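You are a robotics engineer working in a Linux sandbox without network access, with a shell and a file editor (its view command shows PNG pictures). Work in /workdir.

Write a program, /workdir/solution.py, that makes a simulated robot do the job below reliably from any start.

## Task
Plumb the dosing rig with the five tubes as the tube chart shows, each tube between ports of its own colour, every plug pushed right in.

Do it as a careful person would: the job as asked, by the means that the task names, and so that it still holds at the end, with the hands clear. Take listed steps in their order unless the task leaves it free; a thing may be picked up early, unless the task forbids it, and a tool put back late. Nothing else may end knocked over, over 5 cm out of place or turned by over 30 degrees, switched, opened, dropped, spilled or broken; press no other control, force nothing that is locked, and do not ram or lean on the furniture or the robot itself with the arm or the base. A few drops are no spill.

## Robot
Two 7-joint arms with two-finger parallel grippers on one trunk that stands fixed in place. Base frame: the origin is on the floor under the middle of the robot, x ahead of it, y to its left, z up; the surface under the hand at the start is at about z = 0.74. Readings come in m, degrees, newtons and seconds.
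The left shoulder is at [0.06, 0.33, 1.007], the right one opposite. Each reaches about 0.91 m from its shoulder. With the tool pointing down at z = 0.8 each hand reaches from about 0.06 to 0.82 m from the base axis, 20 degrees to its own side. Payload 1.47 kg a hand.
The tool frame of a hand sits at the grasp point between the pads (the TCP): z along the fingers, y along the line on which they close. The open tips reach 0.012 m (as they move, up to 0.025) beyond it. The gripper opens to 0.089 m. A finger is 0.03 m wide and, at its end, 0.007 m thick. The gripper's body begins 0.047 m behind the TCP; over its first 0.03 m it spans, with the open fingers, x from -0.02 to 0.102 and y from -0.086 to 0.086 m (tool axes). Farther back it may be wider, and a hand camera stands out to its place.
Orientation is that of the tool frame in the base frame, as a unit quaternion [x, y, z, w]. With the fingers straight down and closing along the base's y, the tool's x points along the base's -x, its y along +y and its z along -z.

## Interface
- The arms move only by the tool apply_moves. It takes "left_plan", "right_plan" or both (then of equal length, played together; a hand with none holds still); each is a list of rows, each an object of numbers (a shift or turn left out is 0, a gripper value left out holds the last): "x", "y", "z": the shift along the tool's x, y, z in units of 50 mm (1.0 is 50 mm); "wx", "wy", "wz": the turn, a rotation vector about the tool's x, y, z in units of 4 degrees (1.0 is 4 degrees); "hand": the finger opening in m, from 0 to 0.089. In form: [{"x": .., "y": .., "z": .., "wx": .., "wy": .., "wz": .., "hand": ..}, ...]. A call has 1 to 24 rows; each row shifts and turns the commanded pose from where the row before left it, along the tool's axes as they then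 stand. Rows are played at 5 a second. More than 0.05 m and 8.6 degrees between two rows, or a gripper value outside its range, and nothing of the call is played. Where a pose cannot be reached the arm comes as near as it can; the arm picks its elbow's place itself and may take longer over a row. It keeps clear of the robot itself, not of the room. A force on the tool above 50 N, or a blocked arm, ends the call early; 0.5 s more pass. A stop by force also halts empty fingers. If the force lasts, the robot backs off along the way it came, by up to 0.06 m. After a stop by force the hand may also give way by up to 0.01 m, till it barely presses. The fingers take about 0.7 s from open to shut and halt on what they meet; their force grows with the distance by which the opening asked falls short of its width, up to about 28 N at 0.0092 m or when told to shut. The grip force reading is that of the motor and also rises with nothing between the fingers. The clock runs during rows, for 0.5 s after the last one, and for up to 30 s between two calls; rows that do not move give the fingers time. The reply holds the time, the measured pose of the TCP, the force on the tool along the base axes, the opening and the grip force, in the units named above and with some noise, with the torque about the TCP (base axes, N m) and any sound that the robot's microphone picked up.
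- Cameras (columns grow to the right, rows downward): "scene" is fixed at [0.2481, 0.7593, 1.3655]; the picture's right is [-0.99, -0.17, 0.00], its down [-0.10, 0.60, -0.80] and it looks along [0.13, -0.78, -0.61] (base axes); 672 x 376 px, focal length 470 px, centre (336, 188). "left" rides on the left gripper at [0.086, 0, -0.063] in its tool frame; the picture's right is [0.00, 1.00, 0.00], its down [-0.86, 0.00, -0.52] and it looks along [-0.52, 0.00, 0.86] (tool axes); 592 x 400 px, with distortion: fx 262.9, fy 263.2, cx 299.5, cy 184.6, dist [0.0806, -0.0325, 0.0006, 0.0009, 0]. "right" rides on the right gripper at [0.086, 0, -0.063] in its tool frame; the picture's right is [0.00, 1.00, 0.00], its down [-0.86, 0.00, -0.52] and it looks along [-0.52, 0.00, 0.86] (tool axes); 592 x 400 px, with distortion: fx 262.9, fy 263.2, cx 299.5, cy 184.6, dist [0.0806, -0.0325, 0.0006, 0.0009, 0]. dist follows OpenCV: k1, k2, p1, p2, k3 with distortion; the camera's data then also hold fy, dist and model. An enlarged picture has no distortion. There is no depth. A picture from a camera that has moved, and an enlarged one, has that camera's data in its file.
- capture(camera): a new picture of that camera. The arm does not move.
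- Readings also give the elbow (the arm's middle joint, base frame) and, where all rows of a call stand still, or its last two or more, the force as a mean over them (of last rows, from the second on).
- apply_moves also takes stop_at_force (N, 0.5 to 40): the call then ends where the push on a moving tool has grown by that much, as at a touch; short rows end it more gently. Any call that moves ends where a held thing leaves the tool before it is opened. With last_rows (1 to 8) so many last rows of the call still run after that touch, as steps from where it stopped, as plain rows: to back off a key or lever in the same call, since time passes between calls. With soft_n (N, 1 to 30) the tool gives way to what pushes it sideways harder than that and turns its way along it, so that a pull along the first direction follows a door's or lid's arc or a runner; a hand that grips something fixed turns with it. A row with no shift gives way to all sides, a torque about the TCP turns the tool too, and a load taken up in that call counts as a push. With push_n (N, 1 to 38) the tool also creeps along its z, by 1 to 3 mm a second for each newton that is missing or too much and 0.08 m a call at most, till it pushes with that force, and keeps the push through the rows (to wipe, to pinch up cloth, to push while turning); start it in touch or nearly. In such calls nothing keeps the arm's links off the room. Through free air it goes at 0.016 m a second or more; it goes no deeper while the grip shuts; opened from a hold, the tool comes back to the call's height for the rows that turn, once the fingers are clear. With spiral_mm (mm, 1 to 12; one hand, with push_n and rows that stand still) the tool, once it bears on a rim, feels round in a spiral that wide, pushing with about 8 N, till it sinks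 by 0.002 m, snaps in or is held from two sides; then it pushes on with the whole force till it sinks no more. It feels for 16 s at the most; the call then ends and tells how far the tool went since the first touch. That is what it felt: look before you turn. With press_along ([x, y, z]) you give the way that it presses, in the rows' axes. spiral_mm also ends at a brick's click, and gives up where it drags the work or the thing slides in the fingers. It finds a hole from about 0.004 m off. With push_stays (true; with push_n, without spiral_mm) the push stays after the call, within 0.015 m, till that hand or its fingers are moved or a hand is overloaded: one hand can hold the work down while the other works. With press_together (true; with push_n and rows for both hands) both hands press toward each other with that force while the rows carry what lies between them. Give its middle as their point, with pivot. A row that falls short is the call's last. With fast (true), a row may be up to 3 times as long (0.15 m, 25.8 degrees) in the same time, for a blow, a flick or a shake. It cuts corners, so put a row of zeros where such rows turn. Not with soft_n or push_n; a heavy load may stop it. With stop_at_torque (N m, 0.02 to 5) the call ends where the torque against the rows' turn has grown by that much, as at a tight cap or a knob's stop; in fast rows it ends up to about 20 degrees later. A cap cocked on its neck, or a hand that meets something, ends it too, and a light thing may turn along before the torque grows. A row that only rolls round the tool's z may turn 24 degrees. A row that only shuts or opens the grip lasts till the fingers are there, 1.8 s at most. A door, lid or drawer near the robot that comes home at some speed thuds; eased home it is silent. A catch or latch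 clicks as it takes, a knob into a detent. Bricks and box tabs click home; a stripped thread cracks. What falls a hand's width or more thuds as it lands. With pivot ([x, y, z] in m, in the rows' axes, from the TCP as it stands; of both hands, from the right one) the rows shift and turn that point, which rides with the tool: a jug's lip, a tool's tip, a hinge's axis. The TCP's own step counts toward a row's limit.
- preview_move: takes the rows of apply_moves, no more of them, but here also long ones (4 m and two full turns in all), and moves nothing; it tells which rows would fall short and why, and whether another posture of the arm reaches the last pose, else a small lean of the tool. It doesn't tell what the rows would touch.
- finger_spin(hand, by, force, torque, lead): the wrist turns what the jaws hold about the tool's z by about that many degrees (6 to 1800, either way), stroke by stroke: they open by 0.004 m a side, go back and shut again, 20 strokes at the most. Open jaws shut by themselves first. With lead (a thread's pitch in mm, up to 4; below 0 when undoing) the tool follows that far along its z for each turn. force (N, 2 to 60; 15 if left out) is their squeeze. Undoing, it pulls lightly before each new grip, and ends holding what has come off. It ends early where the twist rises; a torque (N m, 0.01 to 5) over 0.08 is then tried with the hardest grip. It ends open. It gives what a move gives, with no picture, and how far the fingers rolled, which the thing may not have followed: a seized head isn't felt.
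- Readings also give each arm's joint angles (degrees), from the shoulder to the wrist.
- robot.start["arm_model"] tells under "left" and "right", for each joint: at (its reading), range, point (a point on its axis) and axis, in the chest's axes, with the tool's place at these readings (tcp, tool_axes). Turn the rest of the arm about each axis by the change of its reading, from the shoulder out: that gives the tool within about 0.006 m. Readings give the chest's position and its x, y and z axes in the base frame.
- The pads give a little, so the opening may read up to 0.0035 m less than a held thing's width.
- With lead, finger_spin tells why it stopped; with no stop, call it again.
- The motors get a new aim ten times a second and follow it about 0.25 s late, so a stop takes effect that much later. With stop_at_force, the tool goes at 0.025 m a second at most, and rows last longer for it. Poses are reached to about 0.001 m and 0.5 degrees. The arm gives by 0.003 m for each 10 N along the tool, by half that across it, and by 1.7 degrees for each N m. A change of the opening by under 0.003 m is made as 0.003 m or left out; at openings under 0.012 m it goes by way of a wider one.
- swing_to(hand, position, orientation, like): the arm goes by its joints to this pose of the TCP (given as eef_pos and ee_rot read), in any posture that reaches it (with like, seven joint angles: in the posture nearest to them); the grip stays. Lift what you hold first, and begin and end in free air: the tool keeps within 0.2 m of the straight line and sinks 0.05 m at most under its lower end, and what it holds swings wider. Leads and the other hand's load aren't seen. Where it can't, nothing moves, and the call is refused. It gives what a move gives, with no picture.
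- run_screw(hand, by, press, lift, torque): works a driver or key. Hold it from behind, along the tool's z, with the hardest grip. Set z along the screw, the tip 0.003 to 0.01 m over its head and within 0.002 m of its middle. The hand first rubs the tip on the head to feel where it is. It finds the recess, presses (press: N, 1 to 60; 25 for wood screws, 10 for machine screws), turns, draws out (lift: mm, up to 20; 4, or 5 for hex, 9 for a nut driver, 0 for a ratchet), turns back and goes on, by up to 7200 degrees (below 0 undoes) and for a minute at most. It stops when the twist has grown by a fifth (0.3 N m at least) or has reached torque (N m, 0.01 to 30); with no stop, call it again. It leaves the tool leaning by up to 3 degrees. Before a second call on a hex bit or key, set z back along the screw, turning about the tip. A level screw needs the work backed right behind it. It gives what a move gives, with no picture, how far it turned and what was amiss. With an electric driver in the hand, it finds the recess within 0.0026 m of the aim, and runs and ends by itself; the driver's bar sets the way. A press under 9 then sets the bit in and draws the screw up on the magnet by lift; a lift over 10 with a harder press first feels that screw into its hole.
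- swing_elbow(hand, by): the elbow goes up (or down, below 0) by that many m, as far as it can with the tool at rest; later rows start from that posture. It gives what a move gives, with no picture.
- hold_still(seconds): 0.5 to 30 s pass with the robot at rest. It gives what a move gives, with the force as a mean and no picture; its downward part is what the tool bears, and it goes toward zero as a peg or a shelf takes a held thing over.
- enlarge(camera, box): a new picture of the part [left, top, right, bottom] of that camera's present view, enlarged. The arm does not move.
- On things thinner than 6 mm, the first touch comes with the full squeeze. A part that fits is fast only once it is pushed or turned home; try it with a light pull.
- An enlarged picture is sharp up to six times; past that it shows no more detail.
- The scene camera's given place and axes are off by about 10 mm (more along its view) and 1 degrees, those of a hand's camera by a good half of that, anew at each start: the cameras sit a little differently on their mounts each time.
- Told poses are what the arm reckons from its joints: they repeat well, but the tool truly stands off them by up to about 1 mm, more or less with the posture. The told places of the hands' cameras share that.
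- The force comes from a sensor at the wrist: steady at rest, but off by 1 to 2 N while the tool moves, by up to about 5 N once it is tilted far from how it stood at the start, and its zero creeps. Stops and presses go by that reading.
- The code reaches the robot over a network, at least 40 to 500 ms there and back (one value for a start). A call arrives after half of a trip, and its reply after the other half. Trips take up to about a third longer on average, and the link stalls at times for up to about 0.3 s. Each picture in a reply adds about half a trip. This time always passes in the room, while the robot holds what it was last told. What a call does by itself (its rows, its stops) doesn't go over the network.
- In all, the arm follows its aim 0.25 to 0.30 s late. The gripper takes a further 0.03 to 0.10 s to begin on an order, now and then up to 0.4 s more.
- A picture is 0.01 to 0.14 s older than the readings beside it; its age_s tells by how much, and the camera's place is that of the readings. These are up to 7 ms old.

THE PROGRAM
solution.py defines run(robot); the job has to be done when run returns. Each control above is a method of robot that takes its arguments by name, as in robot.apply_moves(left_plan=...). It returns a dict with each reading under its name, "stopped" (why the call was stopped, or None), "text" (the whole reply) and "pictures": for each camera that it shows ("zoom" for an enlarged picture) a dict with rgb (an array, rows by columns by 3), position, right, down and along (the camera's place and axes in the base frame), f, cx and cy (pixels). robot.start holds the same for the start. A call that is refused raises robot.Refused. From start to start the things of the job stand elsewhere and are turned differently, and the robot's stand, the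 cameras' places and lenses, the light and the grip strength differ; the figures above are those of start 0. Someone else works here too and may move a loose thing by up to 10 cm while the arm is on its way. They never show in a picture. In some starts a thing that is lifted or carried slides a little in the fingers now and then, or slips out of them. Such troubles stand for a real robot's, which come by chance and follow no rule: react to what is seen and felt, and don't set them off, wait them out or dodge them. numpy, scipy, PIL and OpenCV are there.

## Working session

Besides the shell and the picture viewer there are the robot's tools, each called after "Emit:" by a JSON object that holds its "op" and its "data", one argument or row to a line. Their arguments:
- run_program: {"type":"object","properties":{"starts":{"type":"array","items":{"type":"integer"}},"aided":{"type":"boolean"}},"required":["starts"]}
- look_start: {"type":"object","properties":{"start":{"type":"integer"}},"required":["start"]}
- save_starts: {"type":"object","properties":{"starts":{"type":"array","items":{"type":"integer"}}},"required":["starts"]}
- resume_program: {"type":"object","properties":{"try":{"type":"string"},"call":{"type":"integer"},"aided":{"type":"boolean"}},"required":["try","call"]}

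Start 0 reads:
t: 0.0
left_eef_pos: [0.3837, 0.2588, 1.0545]
left_ee_rot: [0.0, 1.0, -0.001, 0.0]
left_wrist_force: [0.0, 0.0, 0.0]
left_ft_torque: [0.0, 0.0, 0.0]
left_opening: 0.0887
left_grasp_force: 0.1
left_joint angles: [50.7, -34.1, -28.8, 129.1, -15.8, 81.9, -151.5]
left_elbow: [0.0002, 0.444, 1.2749]
right_eef_pos: [0.3903, -0.0362, 1.0588]
right_ee_rot: [0.0, 1.0, 0.0, -0.001]
right_wrist_force: [0.0, 0.0, 0.0]
right_ft_torque: [0.0, 0.0, 0.0]
right_opening: 0.0887
right_grasp_force: 0.0
right_joint angles: [37.6, -7.3, 3.7, 109.8, 0.6, 77.5, -138.8]
right_elbow: [0.07, -0.318, 1.3041]
chest position: [0.0, -0.0001, 1.007]
chest axes: [[1.0, 0.0004, 0.0], [-0.0004, 1.0, 0.0], [0.0, 0.0, 1.0]]
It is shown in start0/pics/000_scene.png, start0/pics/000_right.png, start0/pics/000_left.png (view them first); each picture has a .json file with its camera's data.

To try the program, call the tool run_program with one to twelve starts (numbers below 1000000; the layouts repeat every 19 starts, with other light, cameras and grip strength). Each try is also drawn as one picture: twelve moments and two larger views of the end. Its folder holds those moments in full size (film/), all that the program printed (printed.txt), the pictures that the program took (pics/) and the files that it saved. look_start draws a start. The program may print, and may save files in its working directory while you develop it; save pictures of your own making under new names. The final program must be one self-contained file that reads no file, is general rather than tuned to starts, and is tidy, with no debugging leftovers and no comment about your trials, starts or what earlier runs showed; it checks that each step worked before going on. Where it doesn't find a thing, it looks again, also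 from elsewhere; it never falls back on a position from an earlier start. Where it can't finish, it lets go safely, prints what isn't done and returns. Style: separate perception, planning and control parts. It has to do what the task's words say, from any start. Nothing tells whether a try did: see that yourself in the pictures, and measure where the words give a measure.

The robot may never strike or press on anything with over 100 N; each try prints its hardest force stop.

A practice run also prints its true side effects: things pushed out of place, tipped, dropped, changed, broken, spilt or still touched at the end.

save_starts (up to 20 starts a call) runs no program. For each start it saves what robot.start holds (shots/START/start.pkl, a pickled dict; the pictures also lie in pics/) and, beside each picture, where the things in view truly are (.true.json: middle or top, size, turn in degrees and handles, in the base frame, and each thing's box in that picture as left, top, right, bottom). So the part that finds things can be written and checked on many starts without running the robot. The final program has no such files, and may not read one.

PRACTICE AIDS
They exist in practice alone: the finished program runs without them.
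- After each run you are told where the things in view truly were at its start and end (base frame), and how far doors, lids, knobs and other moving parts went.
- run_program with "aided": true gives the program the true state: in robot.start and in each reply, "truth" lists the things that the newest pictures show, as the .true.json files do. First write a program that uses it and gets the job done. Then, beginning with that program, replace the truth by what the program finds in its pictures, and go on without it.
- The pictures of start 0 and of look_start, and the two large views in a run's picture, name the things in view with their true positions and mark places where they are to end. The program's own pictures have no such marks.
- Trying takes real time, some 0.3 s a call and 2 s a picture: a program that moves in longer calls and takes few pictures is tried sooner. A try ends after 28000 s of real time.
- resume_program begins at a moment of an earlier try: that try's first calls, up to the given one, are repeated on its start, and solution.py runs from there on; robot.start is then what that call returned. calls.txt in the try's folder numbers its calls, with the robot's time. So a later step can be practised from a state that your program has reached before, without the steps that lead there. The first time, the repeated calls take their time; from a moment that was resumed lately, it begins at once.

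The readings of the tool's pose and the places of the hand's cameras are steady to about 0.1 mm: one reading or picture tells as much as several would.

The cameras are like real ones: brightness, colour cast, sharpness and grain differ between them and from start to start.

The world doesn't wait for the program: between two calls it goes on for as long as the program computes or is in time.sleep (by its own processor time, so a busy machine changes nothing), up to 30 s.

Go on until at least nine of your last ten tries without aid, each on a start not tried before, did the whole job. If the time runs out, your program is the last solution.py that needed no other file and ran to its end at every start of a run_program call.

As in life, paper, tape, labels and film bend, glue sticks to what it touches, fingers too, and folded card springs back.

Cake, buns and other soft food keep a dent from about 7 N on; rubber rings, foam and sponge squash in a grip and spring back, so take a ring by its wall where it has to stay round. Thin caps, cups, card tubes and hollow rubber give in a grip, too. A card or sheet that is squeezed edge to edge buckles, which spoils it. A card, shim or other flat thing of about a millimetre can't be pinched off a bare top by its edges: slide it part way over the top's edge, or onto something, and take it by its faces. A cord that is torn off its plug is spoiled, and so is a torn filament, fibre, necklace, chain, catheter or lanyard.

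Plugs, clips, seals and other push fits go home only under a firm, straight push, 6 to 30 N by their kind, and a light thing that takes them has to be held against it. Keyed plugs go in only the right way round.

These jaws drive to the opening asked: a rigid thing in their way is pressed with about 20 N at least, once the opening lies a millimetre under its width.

```bash
cd /workdir; ls -laR . | head -50; cat start0/pics/*.json; nproc; free -g; python3 -c "import cv2, numpy, scipy; print(cv2.__version__, numpy.__version__, scipy.__version__)"
```

```text
.:
total 16
drwxr-xr-x  4 agent agent 4096 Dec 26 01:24 .
drwxr-xr-x 22 root  root  4096 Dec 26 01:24 ..
drwxr-xr-x  2 agent agent 4096 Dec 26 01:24 pics
drwxr-xr-x  3 agent agent 4096 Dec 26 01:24 start0

./pics:
total 8
drwxr-xr-x 2 agent agent 4096 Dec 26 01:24 .
drwxr-xr-x 4 agent agent 4096 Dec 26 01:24 ..

./start0:
total 12
drwxr-xr-x 3 agent agent 4096 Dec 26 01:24 .
drwxr-xr-x 4 agent agent 4096 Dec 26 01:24 ..
drwxr-xr-x 2 agent agent 4096 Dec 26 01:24 pics

./start0/pics:
total 1064
drwxr-xr-x 2 agent agent   4096 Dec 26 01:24 .
drwxr-xr-x 3 agent agent   4096 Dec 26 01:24 ..
-rw-r--r-- 1 agent agent    274 Jan  1  1970 000_left.json
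-rw-r--r-- 1 agent agent 360155 Jan  1  1970 000_left.png
-rw-r--r-- 1 agent agent    272 Jan  1  1970 000_right.json
-rw-r--r-- 1 agent agent 334334 Jan  1  1970 000_right.png
-rw-r--r-- 1 agent agent    195 Jan  1  1970 000_scene.json
-rw-r--r-- 1 agent agent 370974 Jan  1  1970 000_scene.png
{"position": [0.2967, 0.2595, 1.1174], "right": [0.0002, 1.0, -0.0014], "down": [0.8563, 0.0005, 0.5166], "along": [0.5166, -0.0013, -0.8563], "f": 262.9, "cx": 299.5, "cy": 184.6, "fy": 263.2, "dist": [0.0806, -0.0325, 0.0006, 0.0009, 0], "model": "radial", "age_s": 0.032}{"position": [0.3043, -0.0362, 1.1216], "right": [0.0005, 1.0, 0.0005], "down": [0.8571, -0.0008, 0.515], "along": [0.515, 0.0002, -0.8571], "f": 262.9, "cx": 299.5, "cy": 184.6, "fy": 263.2, "dist": [0.0806, -0.0325, 0.0006, 0.0009, 0], "model": "radial", "age_s": 0.032}{"position": [0.2481, 0.7593, 1.3655], "right": [-0.9863, -0.165, 0.0], "down": [-0.1, 0.5979, -0.7953], "along": [0.1312, -0.7844, -0.6062], "f": 470.1, "cx": 336.0, "cy": 188.0, "age_s": 0.042}2
               total        used        free      shared  buff/cache   available
Mem:               3           0           3           0           0           3
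Swap:              0           0           0
4.12.0 2.3.5 1.16.1
```

View /workdir/start0/pics/000_scene.png

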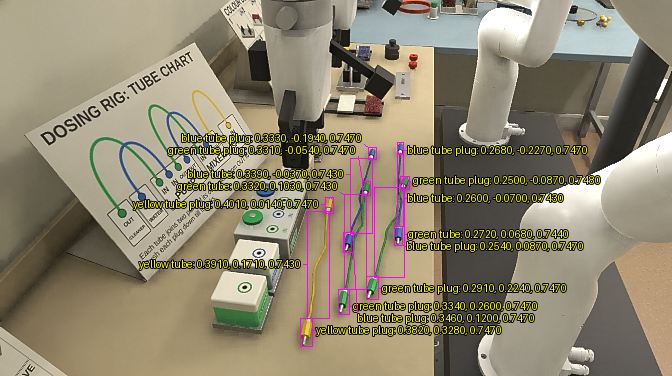

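View /workdir/start0/pics/000_right.png

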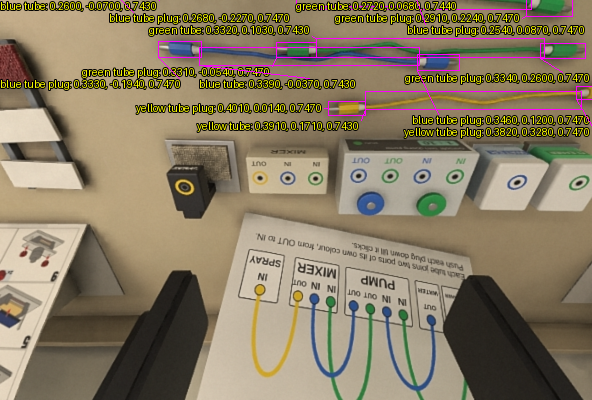

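View /workdir/start0/pics/000_left.png

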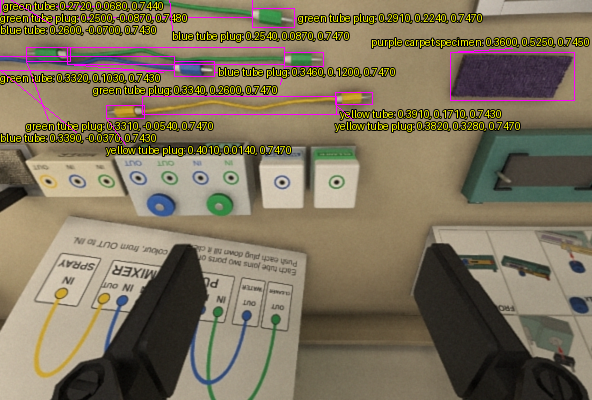

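Emit:
{"op": "save_starts", "data": {
  "starts": [0,1,2,3,4,5,6,7,8,9,10,11,12,13,14,15,16,17,18]
}}

```text
shots/0: start.pkl, pics/000_scene.true.json, pics/000_right.true.json, pics/000_left.true.json
shots/1: start.pkl, pics/000_scene.true.json, pics/000_right.true.json, pics/000_left.true.json
shots/2: start.pkl, pics/000_scene.true.json, pics/000_right.true.json, pics/000_left.true.json
shots/3: start.pkl, pics/000_scene.true.json, pics/000_right.true.json, pics/000_left.true.json
shots/4: start.pkl, pics/000_scene.true.json, pics/000_right.true.json, pics/000_left.true.json
shots/5: start.pkl, pics/000_scene.true.json, pics/000_right.true.json, pics/000_left.true.json
shots/6: start.pkl, pics/000_scene.true.json, pics/000_right.true.json, pics/000_left.true.json
shots/7: start.pkl, pics/000_scene.true.json, pics/000_right.true.json, pics/000_left.true.json
shots/8: start.pkl, pics/000_scene.true.json, pics/000_right.true.json, pics/000_left.true.json
shots/9: start.pkl, pics/000_scene.true.json, pics/000_right.true.json, pics/000_left.true.json
shots/10: start.pkl, pics/000_scene.true.json, pics/000_right.true.json, pics/000_left.true.json
shots/11: start.pkl, pics/000_scene.true.json, pics/000_right.true.json, pics/000_left.true.json
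shots/12: start.pkl, pics/000_scene.true.json, pics/000_right.true.json, pics/000_left.true.json
shots/13: start.pkl, pics/000_scene.true.json, pics/000_right.true.json, pics/000_left.true.json
shots/14: start.pkl, pics/000_scene.true.json, pics/000_right.true.json, pics/000_left.true.json
shots/15: start.pkl, pics/000_scene.true.json, pics/000_right.true.json, pics/000_left.true.json
shots/16: start.pkl, pics/000_scene.true.json, pics/000_right.true.json, pics/000_left.true.json
shots/17: start.pkl, pics/000_scene.true.json, pics/000_right.true.json, pics/000_left.true.json
shots/18: start.pkl, pics/000_scene.true.json, pics/000_right.true.json, pics/000_left.true.json
```

```bash
cd /workdir; ls -R shots/0; cat shots/0/pics/000_scene.true.json; echo; python3 -c "
import pickle
s=pickle.load(open('shots/0/start.pkl','rb'))
for k,v in s.items():
    if k=='pictures':
        for c,p in v.items(): print(c,{a:(b if a!='rgb' else b.shape) for a,b in p.items()})
    else: print(k,':',v)
"
```

```text
shots/0:
pics
start.pkl

shots/0/pics:
000_left.json
000_left.png
000_left.true.json
000_right.json
000_right.png
000_right.true.json
000_scene.json
000_scene.png
000_scene.true.json
{"time_s": 0.0, "things": [{"name": "green tube", "centre": [0.272, 0.068, 0.744], "corners": [[0.253, -0.066, 0.749], [0.253, -0.066, 0.749], [0.288, 0.202, 0.747], [0.288, 0.202, 0.747]], "top_z": 0.749, "box": [374, 187, 404, 277]}, {"name": "green tube plug", "centre": [0.291, 0.224, 0.747], "size": [0.015, 0.015, 0.048], "yaw": -7.0, "tilt": 90, "foot_top_z": [0.739, 0.756], "box": [366, 276, 378, 299]}, {"name": "green tube plug", "centre": [0.25, -0.087, 0.748], "size": [0.015, 0.015, 0.048], "yaw": -175.0, "tilt": 88, "foot_top_z": [0.738, 0.757], "box": [400, 176, 409, 189]}, {"name": "blue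 tube", "centre": [0.26, -0.07, 0.743], "corners": [[0.255, 0.065, 0.747], [0.267, -0.205, 0.747], [0.267, -0.205, 0.747], [0.255, 0.065, 0.747]], "top_z": 0.747, "box": [397, 153, 403, 226]}, {"name": "blue tube plug", "centre": [0.254, 0.087, 0.747], "size": [0.015, 0.015, 0.048], "yaw": 173.0, "tilt": 90, "foot_top_z": [0.74, 0.755], "box": [394, 226, 402, 245]}, {"name": "blue tube plug", "centre": [0.268, -0.227, 0.747], "size": [0.015, 0.015, 0.048], "yaw": 22.0, "tilt": 90, "foot_top_z": [0.74, 0.755], "box": [397, 142, 403, 154]}, {"name": "green tube", "centre": [0.332, 0.103, 0.743], "corners": [[0.334, 0.238, 0.747], [0.331, -0.032, 0.747], [0.331, -0.032, 0.747], [0.334, 0.238, 0.747]], "top_z": 0.747, "box": [344, 194, 366, 289]}, {"name": "green tube plug", "centre": [0.334, 0.26, 0.747], "size": [0.015, 0.015, 0.048], "yaw": 178.0, "tilt": 90, "foot_top_z": [0.74, 0.755], "box": [338, 289, 349, 314]}, {"name": "green tube plug", "centre": [0.331, -0.054, 0.747], "size": [0.015, 0.015, 0.048], "yaw": 1.0, "tilt": 90, "foot_top_z": [0.74, 0.755], "box": [362, 181, 370, 195]}, {"name": "blue tube", "centre": [0.339, -0.037, 0.743], "corners": [[0.334, -0.172, 0.747], [0.334, -0.172, 0.747], [0.345, 0.098, 0.747], [0.345, 0.098, 0.747]], "top_z": 0.747, "box": [350, 158, 372, 233]}, {"name": "blue tube plug", "centre": [0.346, 0.12, 0.747], "size": [0.015, 0.015, 0.048], "yaw": 173.0, "tilt": 90, "foot_top_z": [0.74, 0.755], "box": [343, 232, 353, 252]}, {"name": "blue tube plug", "centre": [0.333, -0.194, 0.747], "size": [0.015, 0.015, 0.048], "yaw": 4.0, "tilt": 90, "foot_top_z": [0.74, 0.755], "box": [368, 147, 376, 159]}, {"name": "yellow tube", "centre": [0.391, 0.171, 0.743], "corners": [[0.383, 0.306, 0.747], [0.399, 0.036, 0.747], [0.399, 0.036, 0.747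], [0.383, 0.306, 0.747]], "top_z": 0.747, "box": [307, 211, 329, 318]}, {"name": "yellow tube plug", "centre": [0.382, 0.328, 0.747], "size": [0.015, 0.015, 0.048], "yaw": 177.0, "tilt": 90, "foot_top_z": [0.74, 0.755], "box": [300, 318, 312, 346]}, {"name": "yellow tube plug", "centre": [0.401, 0.014, 0.747], "size": [0.015, 0.015, 0.048], "yaw": 8.0, "tilt": 90, "foot_top_z": [0.74, 0.755], "box": [325, 197, 333, 213]}, {"name": "purple carpet specimen", "centre": [0.36, 0.525, 0.745], "size": [0.13, 0.05, 0.01], "yaw": -92.0, "tilt": 0, "foot_top_z": [0.74, 0.75]}]}
stopped : None
text : t: 0.0
left_eef_pos: [0.3837, 0.2588, 1.0545]
left_ee_rot: [0.0, 1.0, -0.001, 0.0]
left_wrist_force: [0.0, 0.0, 0.0]
left_ft_torque: [0.0, 0.0, 0.0]
left_opening: 0.0887
left_grasp_force: 0.1
left_joint angles: [50.7, -34.1, -28.8, 129.1, -15.8, 81.9, -151.5]
left_elbow: [0.0002, 0.444, 1.2749]
right_eef_pos: [0.3903, -0.0362, 1.0588]
right_ee_rot: [0.0, 1.0, 0.0, -0.001]
right_wrist_force: [0.0, 0.0, 0.0]
right_ft_torque: [0.0, 0.0, 0.0]
right_opening: 0.0887
right_grasp_force: 0.0
right_joint angles: [37.6, -7.3, 3.7, 109.8, 0.6, 77.5, -138.8]
right_elbow: [0.07, -0.318, 1.3041]
chest position: [0.0, -0.0001, 1.007]
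chest axes: [[1.0, 0.0004, 0.0], [-0.0004, 1.0, 0.0], [0.0, 0.0, 1.0]]
t : 0.0
left_eef_pos : [0.3837, 0.2588, 1.0545]
left_ee_rot : [0.0, 1.0, -0.001, 0.0]
left_wrist_force : [0.0, 0.0, 0.0]
left_ft_torque : [0.0, 0.0, 0.0]
left_opening : 0.0887
left_grasp_force : 0.1
left_joint angles : [50.7, -34.1, -28.8, 129.1, -15.8, 81.9, -151.5]
left_elbow : [0.0002, 0.444, 1.2749]
right_eef_pos : [0.3903, -0.0362, 1.0588]
right_ee_rot : [0.0, 1.0, 0.0, -0.001]
right_wrist_force : [0.0, 0.0, 0.0]
right_ft_torque : [0.0, 0.0, 0.0]
right_opening : 0.0887
right_grasp_force : 0.0
right_joint angles : [37.6, -7.3, 3.7, 109.8, 0.6, 77.5, -138.8]
right_elbow : [0.07, -0.318, 1.3041]
chest position : [0.0, -0.0001, 1.007]
chest axes : [[1.0, 0.0004, 0.0], [-0.0004, 1.0, 0.0], [0.0, 0.0, 1.0]]
scene {'position': array([0.2481, 0.7593, 1.3655]), 'right': array([-0.9863, -0.165 ,  0.    ]), 'down': array([-0.1   ,  0.5979, -0.7953]), 'along': array([ 0.1312, -0.7844, -0.6062]), 'f': 470.1, 'cx': 336.0, 'cy': 188.0, 'age_s': 0.042, 'rgb': (376, 672, 3)}
right {'position': array([ 0.3043, -0.0362,  1.1216]), 'right': array([5.e-04, 1.e+00, 5.e-04]), 'down': array([ 8.571e-01, -8.000e-04,  5.150e-01]), 'along': array([ 5.150e-01,  2.000e-04, -8.571e-01]), 'f': 262.9, 'cx': 299.5, 'cy': 184.6, 'fy': 263.2, 'dist': array([ 0.0806, -0.0325,  0.0006,  0.0009,  0.    ]), 'model': 'radial', 'age_s': 0.032, 'rgb': (400, 592, 3)}
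left {'position': array([0.2967, 0.2595, 1.1174]), 'right': array([ 2.0e-04,  1.0e+00, -1.4e-03]), 'down': array([8.563e-01, 5.000e-04, 5.166e-01]), 'along': array([ 0.5166, -0.0013, -0.8563]), 'f': 262.9, 'cx': 299.5, 'cy': 184.6, 'fy': 263.2, 'dist': array([ 0.0806, -0.0325,  0.0006,  0.0009,  0.    ]), 'model': 'radial', 'age_s': 0.032, 'rgb': (400, 592, 3)}
arm_model : {'left': {'at': [50.73, -34.1, -28.81, 129.09, -15.8, 81.85, -151.46], 'range': [[-175.0, 175.0], [-116.0, 118.0], [-175.0, 175.0], [-3.0, 181.0], [-175.0, 175.0], [-95.0, 178.0], [-175.0, 175.0]], 'point': [[0.06, 0.33, 0.0], [0.06, 0.33, 0.0], [-0.044, 0.4572, 0.2426], [-0.0003, 0.4437, 0.2684], [0.3169, 0.2953, 0.294], [0.3169, 0.2953, 0.294], [0.3838, 0.2589, 0.1971]], 'axis': [[0.0, 0.0, -1.0], [0.7742, 0.6329, 0.0], [0.3549, -0.4341, -0.828], [0.4259, 0.8635, -0.2702], [-0.8697, 0.473, 0.1408], [0.4777, 0.8785, -0.0006], [-0.0005, 0.001, 1.0]], 'slides': [False, False, False, False, False, False, False], 'tcp': [0.3838, 0.2587, 0.0473], 'tool_axes': [[-1.0, -0.0002, -0.0005], [-0.0002, 1.0, -0.001], [0.0005, -0.001, -1.0]]}, 'right': {'at': [37.64, -7.3, 3.68, 109.81, 0.56, 77.51, -138.83], 'range': [[-175.0, 175.0], [-116.0, 118.0], [-175.0, 175.0], [-3.0, 181.0], [-175.0, 175.0], [-95.0, 178.0], [-175.0, 175.0]], 'point': [[0.06, -0.33, 0.0], [0.06, -0.33, 0.0], [0.0305, -0.3527, 0.2906], [0.0696, -0.3183, 0.2973], [0.3335, -0.0866, 0.2987], [0.3335, -0.0866, 0.2987], [0.3906, -0.0365, 0.2016]], 'axis': [[0.0, 0.0, 1.0], [-0.6107, 0.7919, 0.0], [-0.1006, -0.0776, 0.9919], [-0.6598, 0.7514, -0.0082], [0.7347, 0.6428, -0.2168], [-0.6582, 0.7528, 0.0014], [-0.0014, 0.0007, -1.0]], 'slides': [False, False, False, False, False, False, False], 'tcp': [0.3904, -0.0364, 0.0519], 'tool_axes': [[-1.0, 0.0001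, 0.0014], [0.0001, 1.0, 0.0007], [-0.0014, 0.0007, -1.0]]}}
```

```bash
cd /workdir; mkdir -p dev; cat > dev/mont.py <<'E'
import pickle, numpy as np, cv2
for cam in ['scene','left','right']:
    ims=[]
    for i in range(19):
        s=pickle.load(open(f'shots/{i}/start.pkl','rb'))
        im=s['pictures'][cam]['rgb'][:,:,::-1].copy()
        cv2.putText(im,str(i),(5,25),0,0.9,(0,0,255),2)
        ims.append(im)
    ims.append(ims[0]*0);ims+= [ims[0]*0]*4
    for k in range(4):
        g=ims[k*6:k*6+6]
        cv2.imwrite(f'dev/m_{cam}_{k}.png',np.vstack([np.hstack(g[0:2]),np.hstack(g[2:4]),np.hstack(g[4:6])]))
E
python3 dev/mont.py
```

```text
(no output)
```

View /workdir/dev/m_scene_0.png

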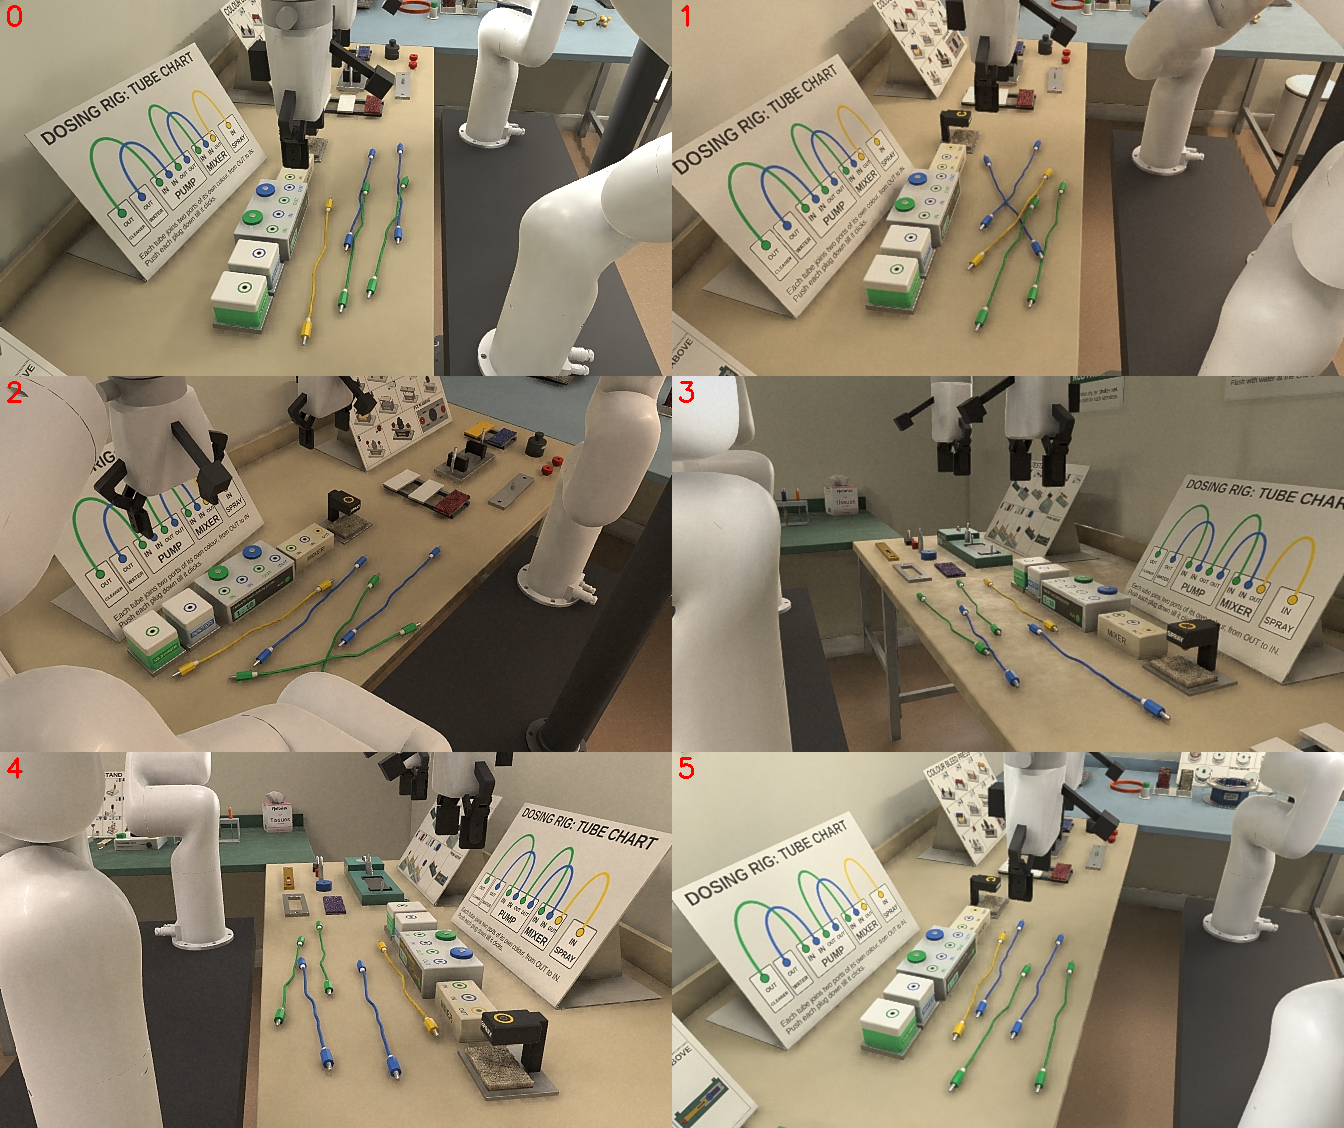

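View /workdir/dev/m_right_0.png

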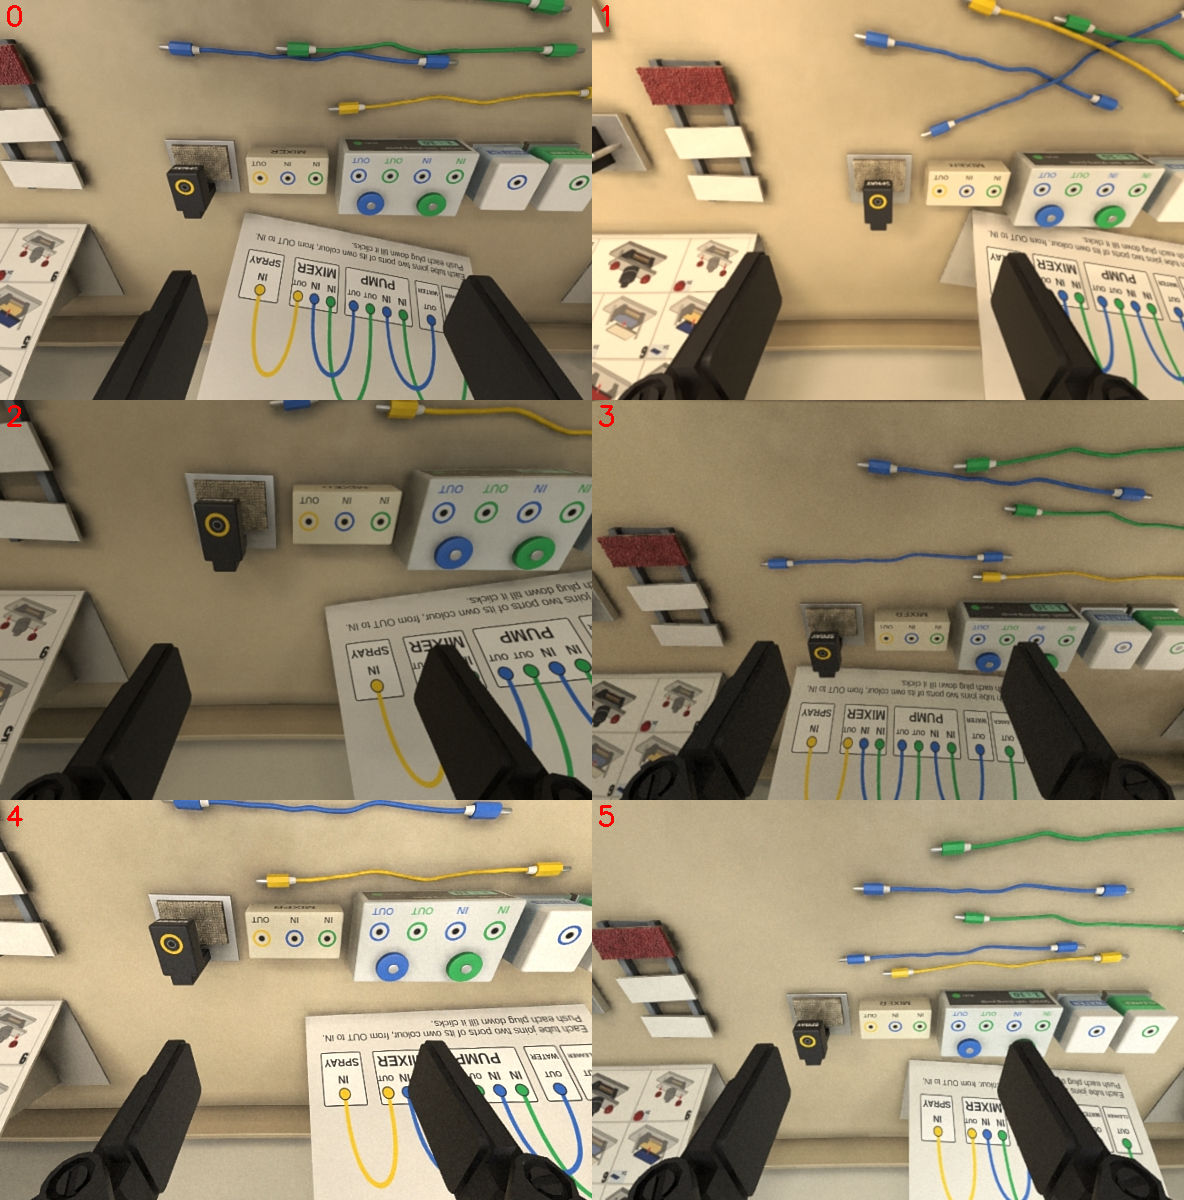

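View /workdir/dev/m_right_1.png

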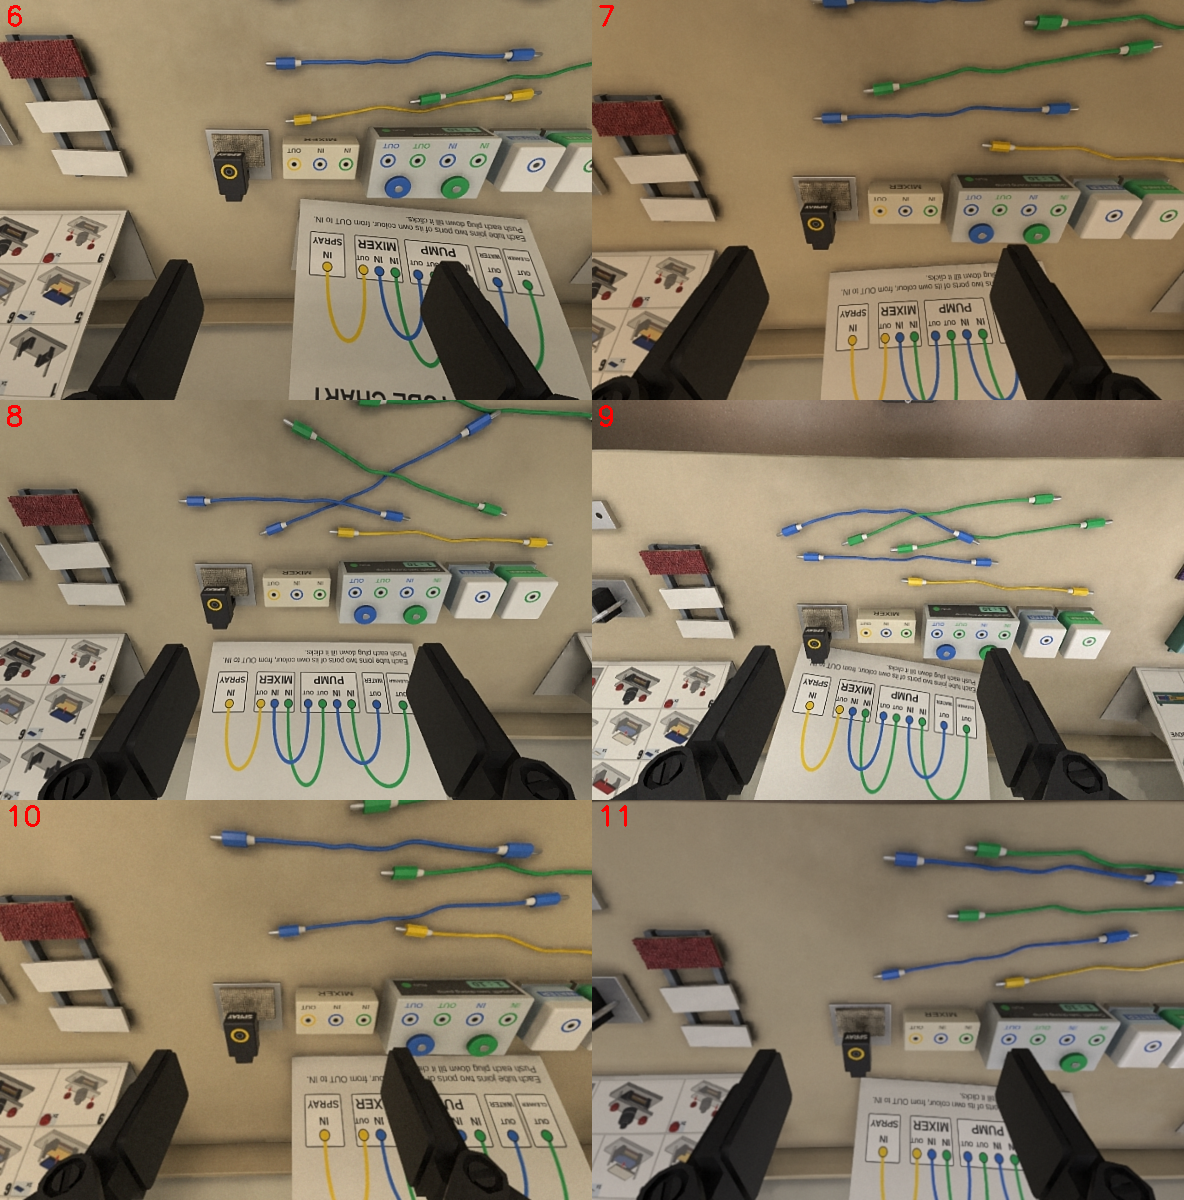

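View /workdir/dev/m_right_2.png

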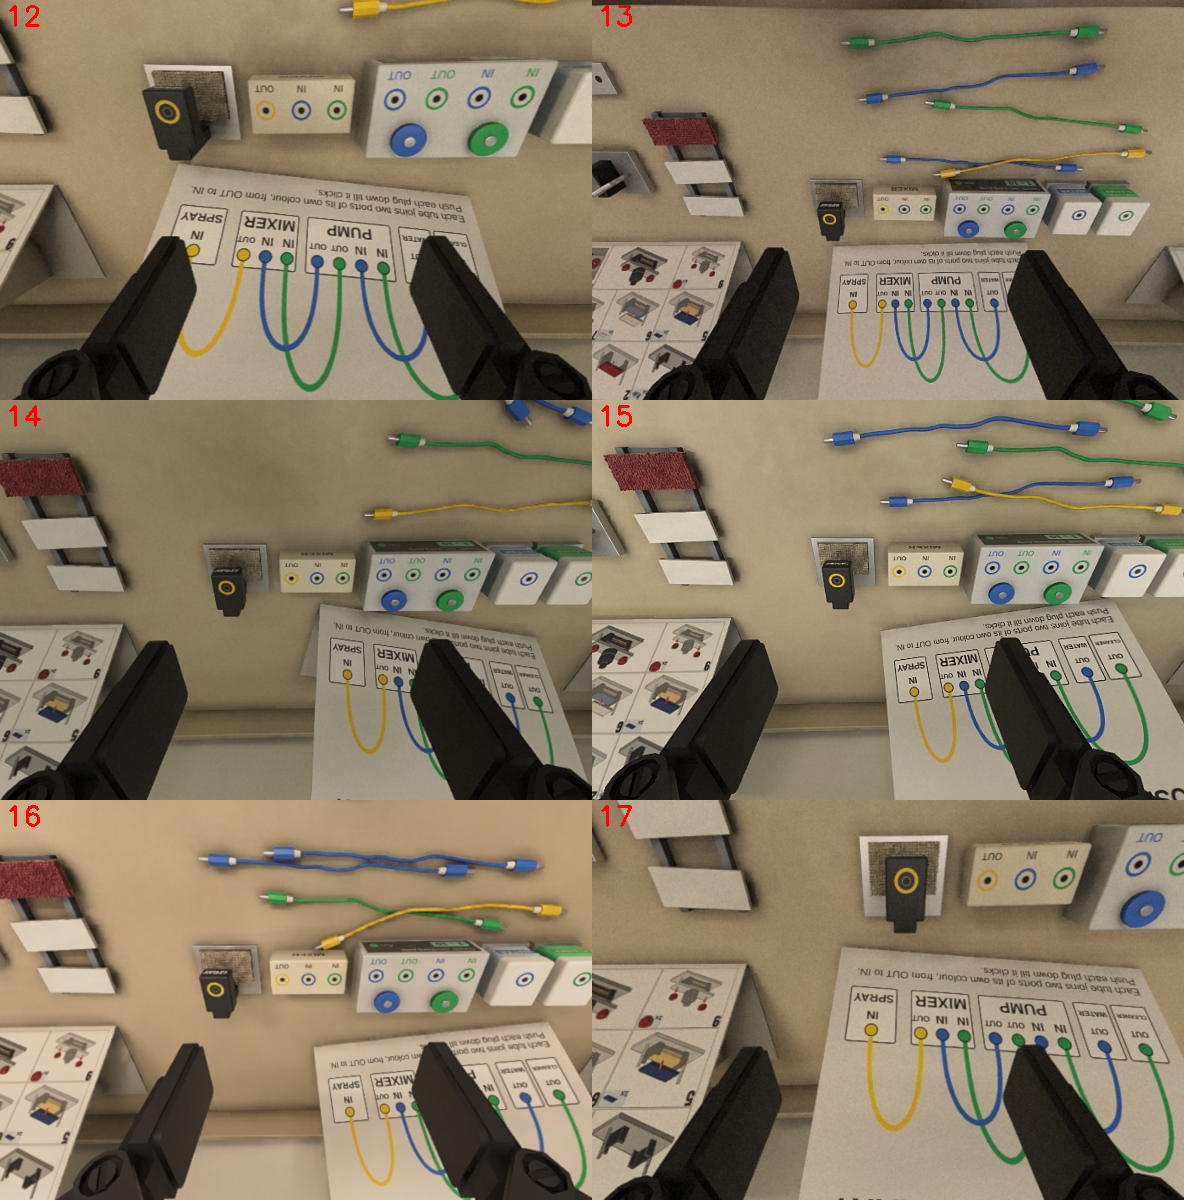

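```bash
cd /workdir; cat > dev/tr.py <<'E'
import pickle, json, numpy as np
for i in range(19):
    s=pickle.load(open(f'shots/{i}/start.pkl','rb'))
    print(i,'L',s['left_eef_pos'],s['left_ee_rot'],'R',s['right_eef_pos'],s['right_ee_rot'],'chest',s['chest position'],s['chest axes'][0], s['arm_model']['left']['point'][0], 'scene',s['pictures']['scene']['position'])
    th={}
    for c in ['scene','left','right']:
        for t in json.load(open(f'shots/{i}/pics/000_{c}.true.json'))['things']:
            th[(t['name'],tuple(t['centre']))]=t
    print('   ',' '.join(f"{k[0][0]}{list(k[1])}{t['yaw']:.0f}" for k,t in th.items() if 'plug' in k[0]))
    print('   ',set(k[0] for k in th if 'tube' not in k[0]))
E
python3 dev/tr.py
```

```text
0 L [0.3837, 0.2588, 1.0545] [0.0, 1.0, -0.001, 0.0] R [0.3903, -0.0362, 1.0588] [0.0, 1.0, 0.0, -0.001] chest [0.0, -0.0001, 1.007] [1.0, 0.0004, 0.0] [0.06, 0.33, 0.0] scene [0.2481 0.7593 1.3655]
    g[0.291, 0.224, 0.747]-7 g[0.25, -0.087, 0.748]-175 b[0.254, 0.087, 0.747]173 b[0.268, -0.227, 0.747]22 g[0.334, 0.26, 0.747]178 g[0.331, -0.054, 0.747]1 b[0.346, 0.12, 0.747]173 b[0.333, -0.194, 0.747]4 y[0.382, 0.328, 0.747]177 y[0.401, 0.014, 0.747]8
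    {'purple carpet specimen'}
1 L [0.3881, 0.053, 1.0813] [-0.001, 1.0, 0.0, 0.0] R [0.4187, -0.3304, 1.0477] [-0.001, 1.0, 0.0, 0.0] chest [0.0001, 0.0001, 1.0069] [1.0, 0.0004, 0.0] [0.06, 0.33, 0.0] scene [0.2772 0.6545 1.3736]
    g[0.314, 0.13, 0.748]168 g[0.28, -0.183, 0.748]-2 b[0.316, 0.017, 0.747]26 b[0.459, -0.261, 0.748]-156 g[0.39, 0.188, 0.747]-9 g[0.334, -0.121, 0.748]-175 b[0.424, -0.044, 0.747]160 b[0.35, -0.349, 0.747]-8 y[0.423, 0.063, 0.747]157 y[0.315, -0.231, 0.747]-17
    {'red carpet specimen'}
2 L [0.3763, 0.269, 1.083] [-0.001, 1.0, 0.0, 0.001] R [0.4816, -0.1154, 1.0111] [0.0, 1.0, 0.0, 0.0] chest [0.0001, -0.0, 1.0069] [1.0, 0.0004, 0.0] [0.06, 0.33, 0.0] scene [-0.0998  0.5321  1.4478]
    g[0.218, 0.199, 0.747]-151 g[0.326, -0.094, 0.747]13 b[0.265, 0.059, 0.747]178 b[0.285, -0.255, 0.747]11 g[0.339, 0.238, 0.747]-38 g[0.196, -0.038, 0.747]164 b[0.344, 0.19, 0.747]-178 b[0.382, -0.122, 0.747]17 y[0.421, 0.295, 0.747]153 y[0.389, -0.017, 0.747]5
    set()
3 L [0.428, 0.1758, 1.0245] [0.0, 1.0, 0.0, 0.0] R [0.44, -0.143, 1.0317] [0.0, 1.0, 0.001, 0.0] chest [0.0, 0.0001, 1.007] [1.0, 0.0004, 0.0] [0.06, 0.33, 0.0] scene [ 0.1171 -0.7716  1.0836]
    g[0.379, 0.266, 0.747]-177 g[0.397, -0.048, 0.747]4 b[0.433, 0.148, 0.747]169 b[0.398, -0.164, 0.747]0 g[0.49, 0.334, 0.747]172 g[0.451, 0.022, 0.747]-6 b[0.516, 0.0, 0.747]179 b[0.528, -0.313, 0.747]8 y[0.552, 0.312, 0.747]173 y[0.549, -0.002, 0.747]4
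    {'purple carpet specimen'}
4 L [0.5055, 0.3619, 1.0333] [-0.002, 1.0, 0.0, -0.001] R [0.459, -0.0566, 1.0208] [-0.001, 1.0, 0.0, 0.0] chest [0.0, -0.0001, 1.007] [1.0, 0.0004, 0.0] [0.06, 0.33, 0.0] scene [ 0.2242 -0.7052  1.1489]
    g[0.263, 0.279, 0.747]170 g[0.215, -0.031, 0.747]-8 b[0.259, 0.165, 0.747]178 b[0.274, -0.148, 0.747]9 g[0.309, 0.37, 0.747]177 g[0.297, 0.057, 0.747]-1 b[0.366, 0.137, 0.747]175 b[0.357, -0.177, 0.747]3 y[0.423, 0.226, 0.747]175 y[0.432, -0.087, 0.747]6
    set()
5 L [0.4211, 0.1919, 1.058] [0.0, 1.0, 0.0, 0.0] R [0.4472, -0.1187, 1.0482] [0.0, 1.0, 0.0, 0.0] chest [0.0001, 0.0, 1.007] [1.0, 0.0, 0.0] [0.06, 0.33, 0.0] scene [0.2671 0.7787 1.3454]
    g[0.374, 0.266, 0.747]-178 g[0.389, -0.047, 0.747]3 b[0.443, 0.169, 0.747]175 b[0.434, -0.145, 0.747]3 g[0.498, 0.305, 0.747]175 g[0.474, -0.008, 0.747]-4 b[0.521, 0.137, 0.747]179 b[0.536, -0.177, 0.747]7 y[0.538, 0.203, 0.747]177 y[0.56, -0.11, 0.747]8
    {'purple carpet specimen'}
6 L [0.3864, 0.063, 1.098] [0.0, 1.0, -0.001, 0.001] R [0.3953, -0.2408, 1.0868] [-0.001, 1.0, 0.0, 0.001] chest [0.0, 0.0, 1.0069] [1.0, 0.0004, 0.0] [0.06, 0.33, 0.0] scene [ 0.1391 -0.0955  1.719 ]
    g[0.237, 0.217, 0.747]-178 g[0.251, -0.097, 0.747]3 b[0.278, 0.039, 0.747]175 b[0.275, -0.275, 0.747]6 g[0.333, 0.243, 0.748]-171 g[0.404, -0.063, 0.748]14 b[0.349, 0.045, 0.747]177 b[0.356, -0.269, 0.747]6 y[0.4, 0.067, 0.747]-177 y[0.433, -0.245, 0.747]9
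    set()
7 L [0.4414, 0.1391, 1.052] [0.0, 1.0, 0.0, -0.001] R [0.4203, -0.1936, 1.0543] [0.0, 1.0, 0.0, 0.0] chest [0.0001, 0.0001, 1.007] [1.0, 0.0004, 0.0] [0.06, 0.33, 0.0] scene [ 0.4066 -0.7099  1.4526]
    g[0.351, 0.304, 0.747]178 g[0.344, -0.01, 0.747]-1 b[0.315, 0.061, 0.747]176 b[0.322, -0.253, 0.747]8 g[0.371, 0.111, 0.747]-173 g[0.415, -0.2, 0.747]9 b[0.443, 0.041, 0.747]178 b[0.454, -0.273, 0.747]7 y[0.527, 0.283, 0.747]168 y[0.497, -0.029, 0.747]-1
    {'purple carpet specimen'}
8 L [0.361, 0.152, 1.0902] [0.0, 1.0, 0.0, 0.0] R [0.3762, -0.1083, 1.0993] [-0.001, 1.0, 0.0, 0.0] chest [0.0, 0.0001, 1.0069] [1.0, 0.0004, 0.0] [0.06, 0.33, 0.0] scene [ 0.2114 -0.7338  1.3466]
    g[0.291, 0.29, 0.747]174 g[0.267, -0.023, 0.747]-3 b[0.296, 0.127, 0.747]33 b[0.436, -0.153, 0.747]-159 g[0.409, 0.185, 0.748]-21 g[0.298, -0.108, 0.748]159 b[0.416, 0.042, 0.747]169 b[0.392, -0.27, 0.747]1 y[0.464, 0.276, 0.747]168 y[0.442, -0.037, 0.747]1
    set()
9 L [0.3977, 0.2372, 1.1036] [-0.001, 1.0, -0.001, 0.0] R [0.3871, -0.0613, 1.1099] [0.001, 1.0, 0.0, 0.0] chest [0.0, 0.0, 1.007] [1.0, 0.0004, 0.0] [0.06, 0.33, 0.0] scene [0.3765 0.7261 1.3385]
    g[0.39, 0.183, 0.747]-176 g[0.461, -0.121, 0.747]20 b[0.453, 0.071, 0.752]66 b[0.447, -0.23, 0.747]-162 g[0.429, 0.275, 0.747]179 g[0.476, -0.035, 0.747]18 b[0.501, 0.112, 0.747]174 b[0.495, -0.202, 0.747]5 y[0.56, 0.3, 0.747]170 y[0.542, -0.014, 0.747]1
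    set()
10 L [0.3689, 0.2807, 1.1136] [0.001, 1.0, 0.0, 0.0] R [0.4454, -0.1251, 1.0098] [-0.001, 1.0, 0.0, 0.0] chest [0.0001, 0.0002, 1.0071] [1.0, 0.0, 0.0] [0.06, 0.33, 0.0] scene [ 0.1989 -0.6513  1.2237]
    g[0.314, 0.272, 0.747]-176 g[0.337, -0.041, 0.747]5 b[0.382, 0.124, 0.747]172 b[0.366, -0.189, 0.747]3 g[0.407, 0.315, 0.747]178 g[0.402, 0.002, 0.747]0 b[0.435, 0.179, 0.747]-178 b[0.47, -0.133, 0.747]12 y[0.517, 0.341, 0.747]164 y[0.471, 0.031, 0.747]-4
    {'red carpet specimen'}
11 L [0.4689, 0.2841, 1.0179] [-0.004, 1.0, 0.002, 0.001] R [0.4396, -0.1445, 1.0301] [0.0, 1.0, 0.0, -0.001] chest [0.0, 0.0, 1.007] [1.0, 0.0004, 0.0] [0.06, 0.33, 0.0] scene [ 0.2605 -0.7064  1.1136]
    g[0.413, 0.277, 0.747]173 g[0.379, -0.035, 0.747]-6 b[0.414, 0.184, 0.747]170 b[0.388, -0.129, 0.747]2 g[0.45, 0.269, 0.747]-180 g[0.455, -0.045, 0.747]2 b[0.486, 0.161, 0.747]-173 b[0.544, -0.147, 0.747]15 y[0.514, 0.351, 0.747]-179 y[0.558, 0.04, 0.747]12
    {'purple carpet specimen'}
12 L [0.4045, 0.3479, 1.0428] [0.001, 1.0, 0.0, 0.0] R [0.4959, -0.0156, 1.0149] [0.0, 1.0, -0.001, 0.0] chest [0.0, -0.0, 1.007] [1.0, 0.0, 0.0] [0.06, 0.33, 0.0] scene [0.2484 0.8274 1.334 ]
    g[0.251, 0.426, 0.747]176 g[0.23, 0.112, 0.747]-3 b[0.282, 0.094, 0.747]-163 b[0.318, -0.215, 0.747]-2 g[0.348, 0.32, 0.747]177 g[0.335, 0.006, 0.747]-5 b[0.36, 0.225, 0.747]174 b[0.354, -0.089, 0.747]6 y[0.383, 0.361, 0.747]176 y[0.398, 0.048, 0.747]7
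    set()
13 L [0.4042, 0.287, 1.0471] [-0.001, 1.0, -0.001, 0.0] R [0.3825, -0.0821, 1.1119] [-0.001, 1.0, 0.0, 0.0] chest [0.0001, 0.0, 1.0071] [1.0, 0.0, 0.0] [0.06, 0.33, 0.0] scene [ 0.3621 -0.7142  1.241 ]
    g[0.313, 0.175, 0.747]-179 g[0.324, -0.138, 0.747]3 b[0.359, 0.192, 0.747]-177 b[0.399, -0.119, 0.747]14 g[0.45, 0.298, 0.747]172 g[0.408, -0.013, 0.747]-7 b[0.52, 0.225, 0.747]173 b[0.505, -0.089, 0.747]7 y[0.492, 0.323, 0.747]-177 y[0.533, 0.012, 0.748]-4
    {'purple carpet specimen'}
14 L [0.4207, 0.1925, 1.0364] [0.0, 1.0, 0.0, 0.0] R [0.4193, -0.1961, 1.0778] [0.0, 1.0, 0.0, 0.0] chest [-0.0001, -0.0, 1.007] [1.0, 0.0004, 0.0] [0.06, 0.33, 0.0] scene [0.3694 0.6399 1.4637]
    g[0.297, 0.205, 0.747]174 g[0.27, -0.108, 0.747]-4 b[0.33, 0.072, 0.747]-35 b[0.265, -0.224, 0.747]-170 g[0.397, 0.255, 0.747]172 g[0.359, -0.057, 0.747]-6 b[0.336, 0.15, 0.748]-21 b[0.202, -0.12, 0.717]-142 y[0.44, 0.241, 0.747]175 y[0.453, -0.073, 0.747]6
    {'purple carpet specimen'}
15 L [0.4076, 0.2187, 1.0231] [-0.001, 1.0, 0.0, -0.001] R [0.4287, -0.1738, 1.0785] [0.0, 1.0, 0.0, 0.0] chest [-0.0, -0.0, 1.007] [1.0, 0.0004, 0.0] [0.06, 0.33, 0.0] scene [ 0.1947 -0.7723  1.0868]
    g[0.34, 0.162, 0.747]165 g[0.277, -0.146, 0.747]-11 b[0.421, 0.153, 0.747]177 b[0.443, -0.16, 0.747]8 g[0.405, 0.255, 0.747]173 g[0.374, -0.057, 0.747]-4 b[0.357, 0.082, 0.747]175 b[0.364, -0.231, 0.747]7 y[0.461, 0.239, 0.747]-5 y[0.42, -0.072, 0.748]-177
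    {'purple carpet specimen'}
16 L [0.4366, 0.1555, 1.0326] [-0.001, 1.0, 0.0, 0.001] R [0.43, -0.1726, 1.0622] [-0.002, 1.0, -0.001, 0.002] chest [-0.0001, -0.0001, 1.0069] [1.0, 0.0004, 0.0] [0.06, 0.33, 0.0] scene [ 0.2432 -0.6943  1.4503]
    g[0.298, 0.199, 0.747]180 g[0.301, -0.115, 0.747]1 b[0.394, 0.113, 0.747]170 b[0.373, -0.2, 0.747]43 g[0.472, 0.099, 0.747]164 g[0.428, -0.211, 0.747]0 b[0.398, 0.029, 0.747]178 b[0.381, -0.284, 0.747]-3 y[0.453, 0.172, 0.747]175 y[0.497, -0.133, 0.747]24
    {'purple carpet specimen'}
17 L [0.3756, 0.1128, 1.0835] [-0.001, 1.0, 0.0, 0.001] R [0.5198, -0.3097, 1.0281] [0.001, 1.0, -0.001, -0.001] chest [0.0, 0.0001, 1.007] [1.0, 0.0004, 0.0] [0.06, 0.33, 0.0] scene [ 0.0521 -0.8268  1.1481]
    g[0.278, 0.195, 0.747]174 g[0.248, -0.117, 0.747]-5 b[0.291, 0.066, 0.747]172 b[0.272, -0.247, 0.747]2 g[0.367, 0.271, 0.747]167 g[0.301, -0.036, 0.747]-11 b[0.393, 0.112, 0.747]-17 b[0.366, -0.198, 0.747]-175 y[0.432, 0.266, 0.747]169 y[0.374, -0.042, 0.747]-10
    set()
18 L [0.4486, 0.1163, 1.0569] [-0.002, 1.0, 0.0, 0.0] R [0.3905, -0.2481, 1.0525] [0.0, 1.0, 0.0, 0.001] chest [0.0001, 0.0001, 1.0069] [1.0, 0.0004, 0.0] [0.06, 0.33, 0.0] scene [0.0611 0.6378 1.1497]
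    g[0.325, 0.079, 0.747]19 g[0.451, -0.21, 0.748]-154 b[0.333, -0.052, 0.747]175 b[0.341, -0.366, 0.747]11 g[0.395, 0.134, 0.747]-178 g[0.35, -0.175, 0.747]-17 b[0.38, -0.035, 0.752]-155 b[0.463, -0.33, 0.747]-2 y[0.471, 0.215, 0.747]170 y[0.474, -0.099, 0.747]4
    set()
```

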